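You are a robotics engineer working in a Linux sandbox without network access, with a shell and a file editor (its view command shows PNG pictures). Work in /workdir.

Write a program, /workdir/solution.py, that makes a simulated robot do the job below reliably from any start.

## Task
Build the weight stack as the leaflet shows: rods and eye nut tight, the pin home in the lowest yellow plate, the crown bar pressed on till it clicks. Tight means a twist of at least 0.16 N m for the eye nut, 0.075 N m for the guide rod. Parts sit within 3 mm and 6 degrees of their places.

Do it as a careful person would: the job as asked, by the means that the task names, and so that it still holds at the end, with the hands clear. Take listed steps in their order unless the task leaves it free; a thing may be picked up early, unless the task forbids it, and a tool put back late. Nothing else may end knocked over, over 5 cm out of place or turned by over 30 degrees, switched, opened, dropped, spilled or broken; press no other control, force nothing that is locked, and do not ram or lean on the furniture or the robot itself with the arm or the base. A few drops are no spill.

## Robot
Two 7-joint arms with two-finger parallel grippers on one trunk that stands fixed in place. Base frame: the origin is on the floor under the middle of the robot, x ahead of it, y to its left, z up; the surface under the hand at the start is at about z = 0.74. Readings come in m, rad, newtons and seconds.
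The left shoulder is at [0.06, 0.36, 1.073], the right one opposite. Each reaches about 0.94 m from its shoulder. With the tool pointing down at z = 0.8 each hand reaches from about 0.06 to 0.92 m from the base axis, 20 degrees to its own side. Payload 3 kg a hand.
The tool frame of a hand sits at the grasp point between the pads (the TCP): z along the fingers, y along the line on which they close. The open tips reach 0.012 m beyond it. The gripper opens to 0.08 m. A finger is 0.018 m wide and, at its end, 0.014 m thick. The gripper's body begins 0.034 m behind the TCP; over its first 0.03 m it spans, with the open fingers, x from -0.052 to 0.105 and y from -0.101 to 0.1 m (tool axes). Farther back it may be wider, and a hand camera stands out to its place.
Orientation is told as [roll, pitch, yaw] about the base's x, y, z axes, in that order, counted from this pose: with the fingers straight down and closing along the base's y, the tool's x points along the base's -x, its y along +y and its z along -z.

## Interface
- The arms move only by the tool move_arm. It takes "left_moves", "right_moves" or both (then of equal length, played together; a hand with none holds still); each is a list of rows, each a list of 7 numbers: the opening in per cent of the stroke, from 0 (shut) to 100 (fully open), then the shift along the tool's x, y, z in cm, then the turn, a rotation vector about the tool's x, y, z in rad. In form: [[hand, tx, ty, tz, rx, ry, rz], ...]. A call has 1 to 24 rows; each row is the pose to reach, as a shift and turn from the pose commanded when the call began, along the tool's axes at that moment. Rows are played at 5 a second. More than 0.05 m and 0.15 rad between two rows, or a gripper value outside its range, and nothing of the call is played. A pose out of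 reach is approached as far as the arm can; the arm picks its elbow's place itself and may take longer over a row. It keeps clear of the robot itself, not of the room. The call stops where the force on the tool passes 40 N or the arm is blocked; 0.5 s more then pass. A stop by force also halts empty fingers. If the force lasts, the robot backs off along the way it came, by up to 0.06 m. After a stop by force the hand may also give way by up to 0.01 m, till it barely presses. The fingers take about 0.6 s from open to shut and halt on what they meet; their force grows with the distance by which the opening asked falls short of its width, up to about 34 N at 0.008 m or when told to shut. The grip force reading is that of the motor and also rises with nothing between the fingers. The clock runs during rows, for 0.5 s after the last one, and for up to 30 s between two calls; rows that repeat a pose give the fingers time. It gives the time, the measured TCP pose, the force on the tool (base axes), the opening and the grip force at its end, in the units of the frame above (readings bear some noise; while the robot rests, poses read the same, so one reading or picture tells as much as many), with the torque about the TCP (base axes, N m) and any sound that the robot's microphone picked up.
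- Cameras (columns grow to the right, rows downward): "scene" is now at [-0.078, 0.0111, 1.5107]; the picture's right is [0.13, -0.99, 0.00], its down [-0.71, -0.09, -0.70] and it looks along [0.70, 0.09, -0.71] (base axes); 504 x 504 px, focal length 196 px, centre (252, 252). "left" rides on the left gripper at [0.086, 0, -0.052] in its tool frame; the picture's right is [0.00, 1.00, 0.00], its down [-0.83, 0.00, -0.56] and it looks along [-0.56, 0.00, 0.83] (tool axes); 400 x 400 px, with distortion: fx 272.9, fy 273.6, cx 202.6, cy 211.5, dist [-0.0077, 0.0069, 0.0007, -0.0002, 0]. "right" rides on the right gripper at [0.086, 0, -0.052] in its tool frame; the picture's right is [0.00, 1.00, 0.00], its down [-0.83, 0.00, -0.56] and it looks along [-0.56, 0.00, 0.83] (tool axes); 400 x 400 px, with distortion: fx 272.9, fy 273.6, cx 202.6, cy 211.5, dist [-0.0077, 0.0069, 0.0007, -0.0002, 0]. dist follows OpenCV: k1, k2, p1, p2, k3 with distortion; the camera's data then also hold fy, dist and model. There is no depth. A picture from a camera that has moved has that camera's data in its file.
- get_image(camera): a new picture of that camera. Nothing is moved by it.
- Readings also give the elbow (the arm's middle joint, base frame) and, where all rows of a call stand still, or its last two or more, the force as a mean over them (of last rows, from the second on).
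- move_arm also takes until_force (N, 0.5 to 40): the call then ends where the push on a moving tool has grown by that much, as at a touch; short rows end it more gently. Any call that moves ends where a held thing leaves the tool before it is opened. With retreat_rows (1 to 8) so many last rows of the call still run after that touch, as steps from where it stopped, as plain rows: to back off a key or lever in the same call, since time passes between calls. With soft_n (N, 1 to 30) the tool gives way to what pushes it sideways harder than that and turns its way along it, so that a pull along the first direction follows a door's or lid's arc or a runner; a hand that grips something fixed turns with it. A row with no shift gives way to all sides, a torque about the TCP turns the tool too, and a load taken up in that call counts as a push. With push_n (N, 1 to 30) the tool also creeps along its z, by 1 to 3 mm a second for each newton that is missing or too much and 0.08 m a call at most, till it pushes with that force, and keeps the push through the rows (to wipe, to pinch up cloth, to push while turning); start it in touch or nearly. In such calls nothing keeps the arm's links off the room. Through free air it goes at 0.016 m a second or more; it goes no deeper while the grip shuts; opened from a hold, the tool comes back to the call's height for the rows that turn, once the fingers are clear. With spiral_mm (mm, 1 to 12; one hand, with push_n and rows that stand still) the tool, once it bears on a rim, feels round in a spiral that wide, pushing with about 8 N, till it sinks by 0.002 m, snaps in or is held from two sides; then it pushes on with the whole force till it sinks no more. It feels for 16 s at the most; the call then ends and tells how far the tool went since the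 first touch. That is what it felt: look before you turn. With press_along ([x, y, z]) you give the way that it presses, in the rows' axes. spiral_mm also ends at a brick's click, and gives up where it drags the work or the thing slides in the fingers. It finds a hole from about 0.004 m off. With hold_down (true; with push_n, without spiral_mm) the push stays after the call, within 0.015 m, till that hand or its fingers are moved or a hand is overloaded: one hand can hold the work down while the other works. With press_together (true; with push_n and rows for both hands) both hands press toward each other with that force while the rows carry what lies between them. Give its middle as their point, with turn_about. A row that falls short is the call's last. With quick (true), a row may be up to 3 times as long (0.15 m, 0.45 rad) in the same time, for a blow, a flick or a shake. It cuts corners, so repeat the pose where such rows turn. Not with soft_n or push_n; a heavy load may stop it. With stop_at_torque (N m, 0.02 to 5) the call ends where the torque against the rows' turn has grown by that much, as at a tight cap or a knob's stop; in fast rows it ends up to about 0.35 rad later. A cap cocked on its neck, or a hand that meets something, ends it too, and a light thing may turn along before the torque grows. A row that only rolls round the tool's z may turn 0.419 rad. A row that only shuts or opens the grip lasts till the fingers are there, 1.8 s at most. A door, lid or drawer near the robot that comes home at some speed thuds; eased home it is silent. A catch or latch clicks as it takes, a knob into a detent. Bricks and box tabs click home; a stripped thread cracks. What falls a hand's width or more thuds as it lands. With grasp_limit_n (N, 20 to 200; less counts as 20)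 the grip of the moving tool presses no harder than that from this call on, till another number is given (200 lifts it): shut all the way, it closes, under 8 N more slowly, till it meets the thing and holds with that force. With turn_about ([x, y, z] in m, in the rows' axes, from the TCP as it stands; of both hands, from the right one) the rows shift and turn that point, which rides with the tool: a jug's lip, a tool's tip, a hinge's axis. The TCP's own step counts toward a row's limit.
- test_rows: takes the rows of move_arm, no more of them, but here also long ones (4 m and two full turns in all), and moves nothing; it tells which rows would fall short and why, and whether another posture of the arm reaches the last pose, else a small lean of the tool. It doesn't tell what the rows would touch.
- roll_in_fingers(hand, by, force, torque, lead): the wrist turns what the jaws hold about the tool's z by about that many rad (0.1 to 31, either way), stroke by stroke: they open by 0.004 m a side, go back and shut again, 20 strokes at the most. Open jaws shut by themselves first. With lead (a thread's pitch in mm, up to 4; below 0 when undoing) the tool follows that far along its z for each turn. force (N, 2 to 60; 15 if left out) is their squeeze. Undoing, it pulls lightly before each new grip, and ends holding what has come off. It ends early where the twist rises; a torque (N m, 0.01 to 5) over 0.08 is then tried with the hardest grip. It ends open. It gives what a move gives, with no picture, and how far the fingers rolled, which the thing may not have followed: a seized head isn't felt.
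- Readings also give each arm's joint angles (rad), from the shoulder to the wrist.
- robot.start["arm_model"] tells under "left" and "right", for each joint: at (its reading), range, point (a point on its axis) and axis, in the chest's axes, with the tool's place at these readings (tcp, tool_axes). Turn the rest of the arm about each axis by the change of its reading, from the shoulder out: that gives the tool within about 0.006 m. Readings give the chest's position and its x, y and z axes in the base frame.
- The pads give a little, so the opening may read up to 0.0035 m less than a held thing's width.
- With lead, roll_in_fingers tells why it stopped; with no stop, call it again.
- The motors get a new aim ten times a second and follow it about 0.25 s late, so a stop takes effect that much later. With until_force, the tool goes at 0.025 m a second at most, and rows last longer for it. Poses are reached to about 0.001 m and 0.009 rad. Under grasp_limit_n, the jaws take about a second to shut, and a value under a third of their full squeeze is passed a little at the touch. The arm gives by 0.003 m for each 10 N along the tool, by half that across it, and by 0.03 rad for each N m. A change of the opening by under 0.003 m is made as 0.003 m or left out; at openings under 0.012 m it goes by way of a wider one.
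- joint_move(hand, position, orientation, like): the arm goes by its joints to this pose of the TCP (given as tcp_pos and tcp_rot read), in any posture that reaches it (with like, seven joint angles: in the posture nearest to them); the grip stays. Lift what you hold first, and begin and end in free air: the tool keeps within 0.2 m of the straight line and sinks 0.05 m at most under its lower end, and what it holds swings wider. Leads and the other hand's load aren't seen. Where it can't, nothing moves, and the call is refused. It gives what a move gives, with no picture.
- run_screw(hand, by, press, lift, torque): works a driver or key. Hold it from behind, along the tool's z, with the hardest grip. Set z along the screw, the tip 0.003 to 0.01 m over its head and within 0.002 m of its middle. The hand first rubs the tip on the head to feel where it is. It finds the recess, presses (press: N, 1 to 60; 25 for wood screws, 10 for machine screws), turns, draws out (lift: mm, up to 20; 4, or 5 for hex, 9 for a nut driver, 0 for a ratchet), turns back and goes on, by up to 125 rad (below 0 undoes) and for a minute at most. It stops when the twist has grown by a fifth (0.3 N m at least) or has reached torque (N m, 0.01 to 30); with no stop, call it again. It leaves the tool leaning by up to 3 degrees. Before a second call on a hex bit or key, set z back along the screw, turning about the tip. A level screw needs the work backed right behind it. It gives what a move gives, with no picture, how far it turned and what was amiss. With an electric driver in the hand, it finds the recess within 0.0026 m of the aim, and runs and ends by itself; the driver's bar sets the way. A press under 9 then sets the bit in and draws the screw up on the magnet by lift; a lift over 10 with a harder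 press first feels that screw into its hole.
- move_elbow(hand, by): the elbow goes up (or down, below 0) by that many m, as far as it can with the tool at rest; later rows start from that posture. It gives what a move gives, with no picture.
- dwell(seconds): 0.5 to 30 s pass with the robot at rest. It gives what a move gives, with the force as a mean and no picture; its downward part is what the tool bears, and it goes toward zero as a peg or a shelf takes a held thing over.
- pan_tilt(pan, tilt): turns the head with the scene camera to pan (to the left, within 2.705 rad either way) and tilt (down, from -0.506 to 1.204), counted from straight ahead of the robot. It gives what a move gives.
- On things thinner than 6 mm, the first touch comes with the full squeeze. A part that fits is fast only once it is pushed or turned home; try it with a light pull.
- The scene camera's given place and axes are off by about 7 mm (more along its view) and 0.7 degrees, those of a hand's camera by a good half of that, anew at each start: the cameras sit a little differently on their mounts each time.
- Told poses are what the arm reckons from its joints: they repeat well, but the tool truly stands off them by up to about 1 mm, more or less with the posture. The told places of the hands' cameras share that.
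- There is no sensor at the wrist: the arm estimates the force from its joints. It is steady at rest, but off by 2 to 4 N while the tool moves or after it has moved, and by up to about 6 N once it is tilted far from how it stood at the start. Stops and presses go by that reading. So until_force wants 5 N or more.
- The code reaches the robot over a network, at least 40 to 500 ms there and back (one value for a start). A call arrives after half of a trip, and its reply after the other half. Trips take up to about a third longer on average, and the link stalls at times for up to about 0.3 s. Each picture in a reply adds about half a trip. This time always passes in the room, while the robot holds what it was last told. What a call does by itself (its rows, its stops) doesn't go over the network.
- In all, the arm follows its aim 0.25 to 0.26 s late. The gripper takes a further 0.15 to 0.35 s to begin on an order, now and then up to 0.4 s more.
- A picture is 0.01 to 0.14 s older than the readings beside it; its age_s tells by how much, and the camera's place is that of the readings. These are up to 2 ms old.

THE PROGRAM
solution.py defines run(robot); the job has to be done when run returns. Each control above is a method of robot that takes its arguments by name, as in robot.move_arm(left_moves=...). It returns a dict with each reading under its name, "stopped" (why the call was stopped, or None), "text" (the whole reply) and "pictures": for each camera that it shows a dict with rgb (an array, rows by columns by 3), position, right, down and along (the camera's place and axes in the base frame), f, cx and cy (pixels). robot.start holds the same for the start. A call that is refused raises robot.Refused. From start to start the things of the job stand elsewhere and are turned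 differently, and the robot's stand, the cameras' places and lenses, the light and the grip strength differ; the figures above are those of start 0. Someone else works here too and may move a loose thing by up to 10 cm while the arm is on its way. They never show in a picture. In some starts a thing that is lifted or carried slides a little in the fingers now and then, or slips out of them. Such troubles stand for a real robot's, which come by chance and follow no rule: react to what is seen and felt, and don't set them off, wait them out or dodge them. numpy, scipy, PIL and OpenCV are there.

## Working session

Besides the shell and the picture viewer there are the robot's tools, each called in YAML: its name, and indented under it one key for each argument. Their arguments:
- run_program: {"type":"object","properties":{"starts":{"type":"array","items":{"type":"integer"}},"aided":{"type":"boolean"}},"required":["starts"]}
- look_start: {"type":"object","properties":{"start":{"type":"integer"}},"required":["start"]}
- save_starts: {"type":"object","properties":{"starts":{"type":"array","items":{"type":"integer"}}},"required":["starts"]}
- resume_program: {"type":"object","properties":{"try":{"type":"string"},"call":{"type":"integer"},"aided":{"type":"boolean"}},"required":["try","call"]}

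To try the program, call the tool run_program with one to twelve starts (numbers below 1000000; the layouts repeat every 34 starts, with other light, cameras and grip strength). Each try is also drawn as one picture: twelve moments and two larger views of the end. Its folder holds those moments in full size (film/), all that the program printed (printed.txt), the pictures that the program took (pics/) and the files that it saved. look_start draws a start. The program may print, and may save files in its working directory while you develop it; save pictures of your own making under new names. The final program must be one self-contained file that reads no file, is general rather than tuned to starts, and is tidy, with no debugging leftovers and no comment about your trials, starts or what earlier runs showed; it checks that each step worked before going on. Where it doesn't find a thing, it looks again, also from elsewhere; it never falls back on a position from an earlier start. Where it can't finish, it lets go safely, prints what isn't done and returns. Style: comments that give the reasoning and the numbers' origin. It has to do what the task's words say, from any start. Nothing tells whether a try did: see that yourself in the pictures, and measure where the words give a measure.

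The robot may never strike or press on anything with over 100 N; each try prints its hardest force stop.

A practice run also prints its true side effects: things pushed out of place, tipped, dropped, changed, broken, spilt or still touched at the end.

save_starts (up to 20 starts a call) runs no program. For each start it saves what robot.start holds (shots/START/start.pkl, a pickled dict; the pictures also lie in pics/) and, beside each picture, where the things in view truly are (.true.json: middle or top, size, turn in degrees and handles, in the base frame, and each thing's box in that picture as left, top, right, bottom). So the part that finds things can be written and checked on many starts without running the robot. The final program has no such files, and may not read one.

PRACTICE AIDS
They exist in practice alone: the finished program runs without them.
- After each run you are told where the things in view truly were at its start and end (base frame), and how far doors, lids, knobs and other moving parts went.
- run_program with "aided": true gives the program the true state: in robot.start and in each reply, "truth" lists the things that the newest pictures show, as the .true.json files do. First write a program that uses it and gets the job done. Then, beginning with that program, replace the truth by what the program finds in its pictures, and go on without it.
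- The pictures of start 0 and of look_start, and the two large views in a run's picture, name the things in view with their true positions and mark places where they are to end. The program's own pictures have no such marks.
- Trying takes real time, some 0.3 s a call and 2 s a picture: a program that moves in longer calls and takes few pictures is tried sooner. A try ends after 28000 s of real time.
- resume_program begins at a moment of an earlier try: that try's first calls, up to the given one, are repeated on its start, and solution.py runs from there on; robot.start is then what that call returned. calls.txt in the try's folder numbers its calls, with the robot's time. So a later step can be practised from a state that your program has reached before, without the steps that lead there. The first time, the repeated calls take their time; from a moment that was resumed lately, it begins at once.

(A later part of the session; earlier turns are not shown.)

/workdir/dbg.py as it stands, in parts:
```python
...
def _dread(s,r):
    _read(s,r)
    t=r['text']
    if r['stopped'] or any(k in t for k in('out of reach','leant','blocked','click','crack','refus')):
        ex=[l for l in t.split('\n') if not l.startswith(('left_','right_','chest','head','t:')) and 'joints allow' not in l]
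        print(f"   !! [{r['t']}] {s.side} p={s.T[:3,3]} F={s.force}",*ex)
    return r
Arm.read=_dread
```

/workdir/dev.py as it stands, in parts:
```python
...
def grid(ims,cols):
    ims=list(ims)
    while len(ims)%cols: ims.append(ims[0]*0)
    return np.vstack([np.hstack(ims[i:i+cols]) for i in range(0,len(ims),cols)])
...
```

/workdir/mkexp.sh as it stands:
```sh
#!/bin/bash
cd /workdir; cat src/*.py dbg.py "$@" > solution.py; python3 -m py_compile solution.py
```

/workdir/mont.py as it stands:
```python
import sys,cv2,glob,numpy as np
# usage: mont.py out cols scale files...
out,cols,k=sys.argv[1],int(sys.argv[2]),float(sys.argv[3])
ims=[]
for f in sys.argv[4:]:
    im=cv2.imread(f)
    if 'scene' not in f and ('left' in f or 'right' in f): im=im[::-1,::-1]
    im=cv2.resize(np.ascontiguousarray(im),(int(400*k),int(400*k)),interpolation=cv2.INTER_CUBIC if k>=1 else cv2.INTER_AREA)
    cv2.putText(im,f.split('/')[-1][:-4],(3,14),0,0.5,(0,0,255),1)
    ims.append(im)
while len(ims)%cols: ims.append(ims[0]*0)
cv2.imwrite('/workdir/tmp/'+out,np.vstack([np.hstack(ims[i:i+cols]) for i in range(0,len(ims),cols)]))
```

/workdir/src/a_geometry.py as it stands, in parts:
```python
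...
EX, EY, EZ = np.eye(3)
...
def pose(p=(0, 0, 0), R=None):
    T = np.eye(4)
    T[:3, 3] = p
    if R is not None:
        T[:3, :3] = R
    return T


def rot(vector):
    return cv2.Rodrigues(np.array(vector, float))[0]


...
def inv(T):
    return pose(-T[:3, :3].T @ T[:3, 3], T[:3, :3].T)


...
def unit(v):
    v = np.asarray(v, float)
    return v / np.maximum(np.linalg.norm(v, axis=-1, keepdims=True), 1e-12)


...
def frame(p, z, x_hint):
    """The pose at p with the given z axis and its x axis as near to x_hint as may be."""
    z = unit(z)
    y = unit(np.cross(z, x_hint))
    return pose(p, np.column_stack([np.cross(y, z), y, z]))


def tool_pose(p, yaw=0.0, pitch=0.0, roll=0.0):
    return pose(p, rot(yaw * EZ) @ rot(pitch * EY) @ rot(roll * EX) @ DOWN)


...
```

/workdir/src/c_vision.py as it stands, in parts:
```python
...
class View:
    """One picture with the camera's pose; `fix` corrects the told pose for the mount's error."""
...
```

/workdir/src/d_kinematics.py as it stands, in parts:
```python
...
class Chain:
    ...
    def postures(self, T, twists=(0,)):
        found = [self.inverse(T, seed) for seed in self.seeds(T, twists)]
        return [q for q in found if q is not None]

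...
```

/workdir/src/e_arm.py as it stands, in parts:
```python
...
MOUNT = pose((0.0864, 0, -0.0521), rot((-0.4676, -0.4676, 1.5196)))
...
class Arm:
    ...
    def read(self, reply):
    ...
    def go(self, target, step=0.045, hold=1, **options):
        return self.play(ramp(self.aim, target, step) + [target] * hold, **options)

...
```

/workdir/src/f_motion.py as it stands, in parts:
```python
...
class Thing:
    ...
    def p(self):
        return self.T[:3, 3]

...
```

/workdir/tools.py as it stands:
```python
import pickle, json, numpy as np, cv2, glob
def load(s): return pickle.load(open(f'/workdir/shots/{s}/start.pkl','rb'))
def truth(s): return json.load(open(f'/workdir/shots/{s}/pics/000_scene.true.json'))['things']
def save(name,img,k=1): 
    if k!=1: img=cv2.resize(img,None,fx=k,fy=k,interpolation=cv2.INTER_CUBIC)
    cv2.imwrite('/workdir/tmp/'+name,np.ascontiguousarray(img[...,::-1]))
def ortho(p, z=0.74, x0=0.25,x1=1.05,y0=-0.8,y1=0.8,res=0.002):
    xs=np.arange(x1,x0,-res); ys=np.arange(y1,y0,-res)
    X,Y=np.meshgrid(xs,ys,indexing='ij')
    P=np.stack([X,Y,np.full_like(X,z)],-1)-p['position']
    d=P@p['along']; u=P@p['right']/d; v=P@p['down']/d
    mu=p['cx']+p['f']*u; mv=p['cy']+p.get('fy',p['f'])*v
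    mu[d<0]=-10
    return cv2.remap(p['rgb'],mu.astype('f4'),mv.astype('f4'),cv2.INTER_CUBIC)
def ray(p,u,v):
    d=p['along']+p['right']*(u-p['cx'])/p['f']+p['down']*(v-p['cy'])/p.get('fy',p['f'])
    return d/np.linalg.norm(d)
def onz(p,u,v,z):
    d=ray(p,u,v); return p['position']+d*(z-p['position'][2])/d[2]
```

resume_program:
  try: "020_start0"
  call: 252
  aided: true

```text
start 0: the program crashed; ended at 8369 s after 5902 calls; force stops 1472, the hardest at 136 N; side effects: none; picture: runs/021_start0/film.png
truly, at the start (base frame, m): red stack plate middle [0.884, 0.419, 0.746], turned 112.0 degrees; red stack plate middle [0.566, -0.106, 0.746], turned -3.0 degrees; red stack plate middle [0.573, 0.593, 0.746], turned 106.0 degrees; red stack plate middle [0.725, -0.1, 0.746], turned -91.0 degrees; yellow stack plate middle [0.602, -0.044, 0.746], turned 2.0 degrees; yellow stack plate middle [0.497, 0.41, 0.746], turned -160.0 degrees; yellow stack plate middle [0.574, -0.264, 0.746], turned -159.0 degrees; green stack plate middle [0.892, 0.577, 0.746], turned 33.0 degrees; green stack plate middle [0.587, -0.176, 0.746], turned -3.0 degrees; green stack plate middle [0.696, 0.326, 0.746], turned 58.0 degrees; head plate middle [0.745, -0.245, 0.82], turned -90.0 degrees; selector pin middle [0.72, 0.197, 0.751], turned -70.0 degrees; rubber buffer middle [0.82, 0.283, 0.747], turned 45.0 degrees; rubber buffer middle [0.786, 0.181, 0.747], turned -82.0 degrees; rubber buffer middle [0.794, 0.346, 0.747], turned -66.0 degrees; rubber buffer middle [0.825, -0.088, 0.747], turned -178.0 degrees
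truly, at the end (base frame, m): red stack plate middle [0.61, 0.11, 0.814], turned -90.0 degrees; red stack plate middle [0.61, 0.111, 0.778], turned 90.0 degrees; red stack plate middle [0.61, 0.111, 0.79], turned -90.0 degrees; red stack plate middle [0.61, 0.11, 0.802], turned 90.0 degrees; yellow stack plate middle [0.609, 0.111, 0.826], turned 90.0 degrees; yellow stack plate middle [0.61, 0.111, 0.838], turned -90.0 degrees; yellow stack plate middle [0.579, -0.276, 0.746], turned -159.0 degrees; green stack plate middle [0.892, 0.577, 0.746], turned 33.0 degrees; green stack plate middle [0.587, -0.176, 0.746], turned -3.0 degrees; green stack plate middle [0.696, 0.326, 0.746], turned 58.0 degrees; head plate middle [0.745, -0.245, 0.82], turned -90.0 degrees; selector pin middle [0.72, 0.197, 0.751], turned -70.0 degrees; rubber buffer middle [0.82, 0.283, 0.747], turned 45.0 degrees; rubber buffer middle [0.786, 0.181, 0.747], turned -82.0 degrees; rubber buffer middle [0.609, 0.156, 0.765], turned -70.0 degrees; rubber buffer middle [0.609, 0.065, 0.765], turned 75.0 degrees
ile "solution.py", line 670, in play
    reply = self.read(self.robot.move_arm(**{self.side + "_moves": self.rows(poses[:n])}, **options))
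  File "solution.py", line 821, in _dread
    print(f"   !! [{r['t']}] {s.side} p={s.T[:3,3]} F={s.force}",*ex)
                                        ^^^^^^^^^^^
    return array2string(a, max_line_width, precision, suppress_small, ' ', "")
    return _array2string(a, options, separator, prefix)
    return f(self, *args, **kwargs)
    format_function = _get_format_function(data, **options)
    return formatdict['float']()
           ~~~~~~~~~~~~~~~~~~~^^
    'float': lambda: FloatingFormat(
                     ~~~~~~~~~~~~~~^
        data, precision, floatmode, suppress, sign, legacy=legacy),
        ^^^^^^^^^^^^^^^^^^^^^^^^^^^^^^^^^^^^^^^^^^^^^^^^^^^^^^^^^^
    self.fillFormat(data)
    ~~~~~~~~~~~~~~~^^^^^^
    max_val = np.max(abs_non_zero)
    return _wrapreduction(a, np.maximum, 'max', axis, None, out,
                          keepdims=keepdims, initial=initial, where=where)
RecursionError: maximum recursion depth exceeded
```

```bash
cd /workdir; head -5 runs/021_start0/printed.txt | cut -c1-250; grep -m2 "at 136" runs/021_start0/printed.txt | cut -c1-250; du -sh runs/021_start0; ls runs/021_start0/pics | wc -l
python3 - <<'E'
s=open('/workdir/dbg.py').read()
s=s.replace("    return r\nArm.read=_dread","    if ABORT and 'passed its limit' in t: raise SystemExit\n    return r\nABORT=True\nArm.read=_dread")
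open('/workdir/dbg.py','w').write(s)
E
python3 mont.py a.png 3 1 $(ls runs/021_start0/pics/*.png | head -2) $(ls runs/021_start0/film/*.png | head -1)
```

```text
   !! [883.6] right p=[ 0.5756 -0.2613  0.7731] F=[-0.3  1.8  2.4] stops so far: 2, the hardest at 40 N stopped in row 4 (right hand): the force on the tool passed its limit at 40 N (the readings are from after the stop); the commanded pose is now th
pick yellow2 right 0 0.0 26.7 [-1.07  0.47  0.43]
LOST yellow2
refound [0.574, -0.264, 0.746] -159.0 0
   !! [891.1] right p=[ 0.5736 -0.2631  0.7818] F=[ 0.2 -0.3  0.3] stops so far: 3, the hardest at 59 N stopped in row 3 (right hand): the force on the tool passed its limit at 59 N (the readings are from after the stop); the commanded pose is now th
   !! [1726.9] right p=[ 0.5986 -0.2629  0.8044] F=[-1.   1.   0.1] stops so far: 112, the hardest at 136 N stopped in row 4 (right hand): the force on the tool passed its limit at 136 N (the readings are from after the stop); the commanded pose is n
[1726.9] TRAVEL PROBLEM r p=[ 0.5986 -0.2629  0.8044] rot=[-0.028, -0.012, -2.774] F=[-1.   1.   0.1] M=[ 0.07 -0.16 -0.05] w=0.0451 gf=0.1 stops so far: 112, the hardest at 136 N stopped in row 4 (right hand): the force on the tool passed its limit 
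246M	runs/021_start0
1966
```

View /workdir/tmp/a.png

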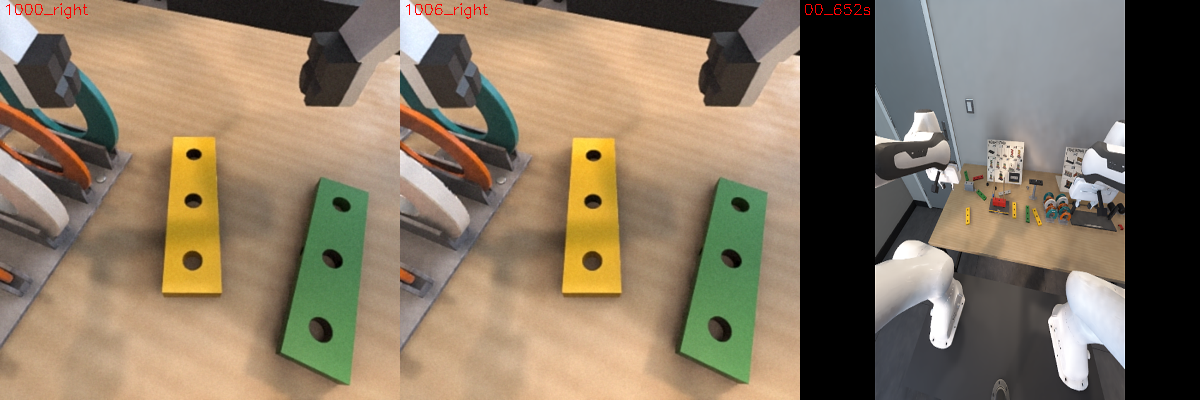

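```bash
cd /workdir; rm -rf runs/021_start0/pics; df -h . | tail -1; cat > exp9.py <<'E'
def camera_at(eye,target,yaw):
    z=unit(np.array(target)-eye); C=frame(eye,z,EX)
    x=rot(yaw*EZ)@EY
    return frame(eye,z,x)@inv(MOUNT)
def run(robot):
    L,R=Arm(robot,'left'),Arm(robot,'right'); out=[]; tr={}
    def snap(A,tag):
        r=robot.get_image(camera=A.side); p=dict(r['pictures'][A.side]); p['rgb']=cv2.imencode('.png',p['rgb'])[1]
        out.append((tag,A.side,p,A.opening))
        for x in r['truth']: tr[(x['name'],tuple(np.round(x['centre'],2)))]=x
    for A in(L,R):
        A.chain=Chain(robot.start,A.side); A.go(pose(np.r_[A.T[:2,3],1.08],A.T[:3,:3]))
    for A in(L,R): A.go(tool_pose((.38,A.sign*.42,1.08)))
    for A,ys in((L,(.66,.47,.28,.09)),(R,(-.54,-.39,-.24,-.07))):
        for x,pitch,yy in((.49,.3,ys),(.73,.15,ys[::-1])):
            for y in yy:
                A.go(tool_pose((x-.25*max(0,abs(y-A.sign*.36)-.15),y,1.07),0,pitch),hold=3); snap(A,'survey')
        A.go(tool_pose((.38,A.sign*.42,1.08)))
    b=[x for x in tr.values() if 'trainer base' in x['name']][0]; c=np.array(b['centre'])
    for A in(L,R):
        A.go(tool_pose((c[0]-.1,c[1],1.08)))
        for yaw,zen,far in((0,.3,.30),(-1.3,.55,.26),(-.7,.9,.30),(0,.75,.22),(.7,.3,.26),(1.3,.75,.28)):
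            eye=c+far*(np.cos(zen)*EZ-np.sin(zen)*(rot(yaw*EZ)@EX))
            T=camera_at(eye,c+.03*(rot(yaw*EZ)@EX),yaw)
            if not A.chain.postures(T): print('skip',A.side,yaw); continue
            A.go(T,hold=3); snap(A,'base')
        A.go(tool_pose((c[0]-.1,c[1],1.08))); A.go(tool_pose((.38,A.sign*.42,1.08)))
    pickle.dump(dict(views=out,truth=list(tr.values()),start={k:v for k,v in robot.start.items() if k!='pictures'}),open('survey.pkl','wb'))
E
./mkexp.sh exp9.py; python3 - <<'E'
exec(open('/workdir/dev.py').read()); exec(open('/workdir/exp9.py').read())
c=np.array([.61,.11,.749])
for yaw,zen,far in((0,.3,.30),(-1.3,.55,.26),(-.7,.9,.30),(0,.75,.22),(.7,.3,.26),(1.3,.75,.28)):
    eye=c+far*(np.cos(zen)*EZ-np.sin(zen)*(rot(yaw*EZ)@EX)); T=camera_at(eye,c+.03*(rot(yaw*EZ)@EX),yaw); print(T[:3,3],T[:3,2],T[:3,0],[len(Chain(load(0),s).postures(T)) for s in('left','right')])
E
```

```text
/dev/vda        252G  1.6G   80G   2% /
[0.5954 0.11   0.967 ] [-0.203   0.     -0.9792] [-0.9792  0.0001  0.203 ] [1, 1]
[0.5974 0.1555 0.9225] [ 0.0122 -0.0438 -0.999 ] [-0.2671  0.9626 -0.0455] [1, 0]
[0.5061 0.1975 0.9172] [ 0.2699 -0.2273 -0.9357] [-0.7156  0.6029 -0.3528] [1, 1]
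[0.5565 0.11   0.8803] [ 0.2416  0.     -0.9704] [-0.9704  0.0001 -0.2416] [1, 1]
[0.6086 0.1088 0.9298] [-0.1451 -0.1221 -0.9819] [-0.7511 -0.6324  0.1896] [1, 1]
[0.5846 0.0185 0.9225] [ 0.0599  0.2159 -0.9746] [-0.2608 -0.939  -0.224 ] [0, 1]
```

```bash
cd /workdir; sed -i 's/((0,.3,.30),(-1.3,.55,.26),(-.7,.9,.30),(0,.75,.22),(.7,.3,.26),(1.3,.75,.28)):/((0,.3,.30),(-1.6,.55,.26),(-.9,.9,.30),(0,.75,.22),(.5,.3,.26),(1.0,.75,.28)):\n            yaw*=A.sign/' exp9.py; ./mkexp.sh exp9.py
```

```text
(no output)
```

run_program:
  starts: [0,12]
  aided: true

```text
start 0: the program crashed; ended at 50 s after 40 calls; force stops 0; side effects: none; picture: runs/022_start0/film.png
truly, at the start (base frame, m): red stack plate middle [0.884, 0.419, 0.746], turned 112.0 degrees; red stack plate middle [0.566, -0.106, 0.746], turned -3.0 degrees; red stack plate middle [0.573, 0.593, 0.746], turned 106.0 degrees; red stack plate middle [0.725, -0.1, 0.746], turned -91.0 degrees; yellow stack plate middle [0.602, -0.044, 0.746], turned 2.0 degrees; yellow stack plate middle [0.497, 0.41, 0.746], turned -160.0 degrees; yellow stack plate middle [0.574, -0.264, 0.746], turned -159.0 degrees; green stack plate middle [0.892, 0.577, 0.746], turned 33.0 degrees; green stack plate middle [0.587, -0.176, 0.746], turned -3.0 degrees; green stack plate middle [0.696, 0.326, 0.746], turned 58.0 degrees; head plate middle [0.745, -0.245, 0.82], turned -90.0 degrees; selector pin middle [0.72, 0.197, 0.751], turned -70.0 degrees; rubber buffer middle [0.82, 0.283, 0.747], turned 45.0 degrees; rubber buffer middle [0.786, 0.181, 0.747], turned -82.0 degrees; rubber buffer middle [0.794, 0.346, 0.747], turned -66.0 degrees; rubber buffer middle [0.825, -0.088, 0.747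], turned -178.0 degrees
truly, at the end (base frame, m): red stack plate middle [0.884, 0.419, 0.746], turned 112.0 degrees; red stack plate middle [0.566, -0.106, 0.746], turned -3.0 degrees; red stack plate middle [0.573, 0.593, 0.746], turned 106.0 degrees; red stack plate middle [0.725, -0.1, 0.746], turned -91.0 degrees; yellow stack plate middle [0.602, -0.044, 0.746], turned 2.0 degrees; yellow stack plate middle [0.497, 0.41, 0.746], turned -160.0 degrees; yellow stack plate middle [0.574, -0.264, 0.746], turned -159.0 degrees; green stack plate middle [0.892, 0.577, 0.746], turned 33.0 degrees; green stack plate middle [0.587, -0.176, 0.746], turned -3.0 degrees; green stack plate middle [0.696, 0.326, 0.746], turned 58.0 degrees; head plate middle [0.745, -0.245, 0.82], turned -90.0 degrees; rubber buffer middle [0.794, 0.346, 0.747], turned -66.0 degrees; eye nut middle [0.84, -0.196, 0.748], turned 84.0 degrees; crown bar middle [0.749, 0.068, 0.746], turned -70.0 degrees; guide rod middle [0.745, 0.505, 0.873], turned -90.0 degrees; guide rod middle [0.745, 0.445, 0.873], turned -90.0 degrees
Traceback (most recent call last):
  File "solution.py", line 844, in run
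    b=[x for x in tr.values() if 'trainer base' in x['name']][0]; c=np.array(b['centre'])
      ~~~~~~~~~~~~~~~~~~~~~~~~~~~~~~~~~~~~~~~~~~~~~~~~~~~~~~~^^^
IndexError: list index out of range

start 12: the program crashed; ended at 51 s after 40 calls; force stops 0; side effects: none; picture: runs/022_start12/film.png
truly, at the start (base frame, m): red stack plate middle [0.634, 0.268, 0.746], turned -1.0 degrees; red stack plate middle [0.586, -0.102, 0.746], turned 0.0 degrees; red stack plate middle [0.643, 0.559, 0.746], turned -34.0 degrees; red stack plate middle [0.901, -0.201, 0.746], turned -83.0 degrees; yellow stack plate middle [0.615, -0.045, 0.746], turned -5.0 degrees; yellow stack plate middle [0.426, 0.41, 0.746], turned 16.0 degrees; yellow stack plate middle [0.597, -0.237, 0.746], turned 4.0 degrees; green stack plate middle [0.578, 0.334, 0.746], turned 7.0 degrees; green stack plate middle [0.601, -0.162, 0.746], turned -5.0 degrees; green stack plate middle [0.884, 0.432, 0.746], turned -147.0 degrees; head plate middle [0.745, -0.245, 0.82], turned -90.0 degrees; selector pin middle [0.74, 0.182, 0.751], turned -84.0 degrees; rubber buffer middle [0.489, 0.108, 0.747], turned -38.0 degrees; rubber buffer middle [0.795, 0.244, 0.747], turned -103.0 degrees; rubber buffer middle [0.717, 0.121, 0.747], turned 156.0 degrees; rubber buffer middle [0.716, 0.328, 0.747], turned -125.0 degrees
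truly, at the end (base frame, m): red stack plate middle [0.634, 0.268, 0.746], turned -1.0 degrees; red stack plate middle [0.586, -0.102, 0.746], turned 0.0 degrees; red stack plate middle [0.643, 0.559, 0.746], turned -34.0 degrees; red stack plate middle [0.901, -0.201, 0.746], turned -83.0 degrees; yellow stack plate middle [0.615, -0.045, 0.746], turned -5.0 degrees; yellow stack plate middle [0.426, 0.41, 0.746], turned 16.0 degrees; yellow stack plate middle [0.597, -0.237, 0.746], turned 4.0 degrees; green stack plate middle [0.578, 0.334, 0.746], turned 7.0 degrees; green stack plate middle [0.601, -0.162, 0.746], turned -5.0 degrees; green stack plate middle [0.884, 0.432, 0.746], turned -147.0 degrees; head plate middle [0.745, -0.245, 0.82], turned -90.0 degrees; rubber buffer middle [0.489, 0.108, 0.747], turned -38.0 degrees; eye nut middle [0.768, -0.099, 0.748], turned 132.0 degrees; crown bar middle [0.78, 0.072, 0.746], turned -94.0 degrees; guide rod middle [0.745, 0.505, 0.873], turned -90.0 degrees; guide rod middle [0.745, 0.445, 0.873], turned -90.0 degrees
Traceback (most recent call last):
  File "solution.py", line 844, in run
    b=[x for x in tr.values() if 'trainer base' in x['name']][0]; c=np.array(b['centre'])
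      ~~~~~~~~~~~~~~~~~~~~~~~~~~~~~~~~~~~~~~~~~~~~~~~~~~~~~~~^^^
IndexError: list index out of range
```

```bash
cd /workdir; cat >> dev.py <<'E'
def survey(s):
    d=pickle.load(open(sorted(glob.glob(f'/workdir/runs/*_start{s}/survey.pkl'))[-1],'rb')); V=[]
    for tag,side,p,o in d['views']:
        p=dict(p); p['rgb']=cv2.imdecode(p['rgb'],1); v=View(p,None,MOUNT,o); v.tag,v.side=tag,side; V.append(v)
    return V,d['truth'],d['start']
E
cat > tmp/s5.py <<'E'
exec(open('dev.py').read())
V,tr,st=survey(int(sys.argv[1]))
save('a.png',grid([cv2.resize(np.ascontiguousarray(v.rgb[::-1,::-1]),(220,220),interpolation=cv2.INTER_AREA) for v in V],7))
for x in tr:
    if not any(k in x['name'] for k in('stack plate','buffer')): print(x['name'],x['centre'],x['size'],x['yaw'],x['foot_top_z'])
E
python3 tmp/s5.py 12
```

```text
Traceback (most recent call last):
  File "/workdir/tmp/s5.py", line 2, in <module>
    V,tr,st=survey(int(sys.argv[1]))
            ~~~~~~^^^^^^^^^^^^^^^^^^
  File "<string>", line 38, in survey
IndexError: list index out of range
```

View /workdir/tmp/a.png

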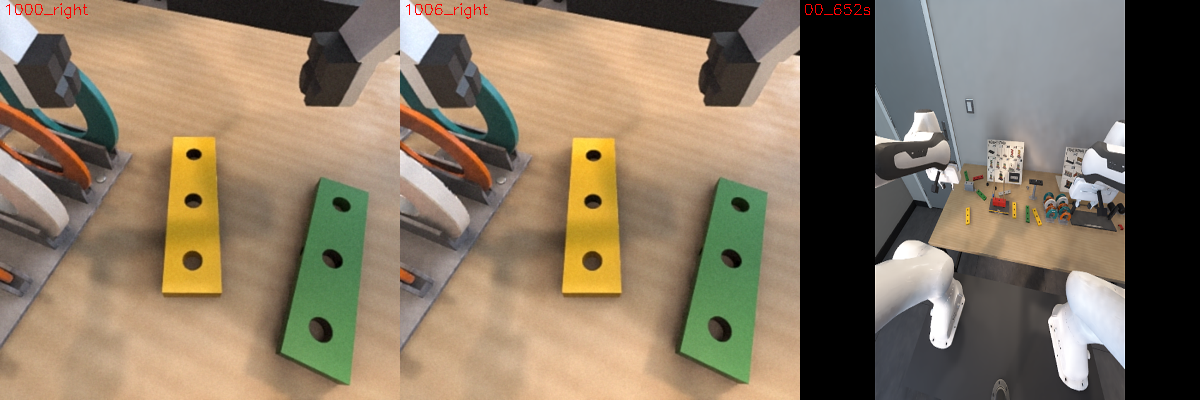

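```bash
cd /workdir; python3 - <<'E'
s=open('exp9.py').read()
s=s.replace("b=[x for x in tr.values() if 'trainer base' in x['name']][0]; c=np.array(b['centre'])","b=[x for x in tr.values() if 'head plate' in x['name']][0]; c=np.array([b['centre'][0]-.135,b['centre'][1]+.355,.749])")
open('exp9.py','w').write(s)
E
./mkexp.sh exp9.py; rm -rf runs/022*
```

```text
(no output)
```

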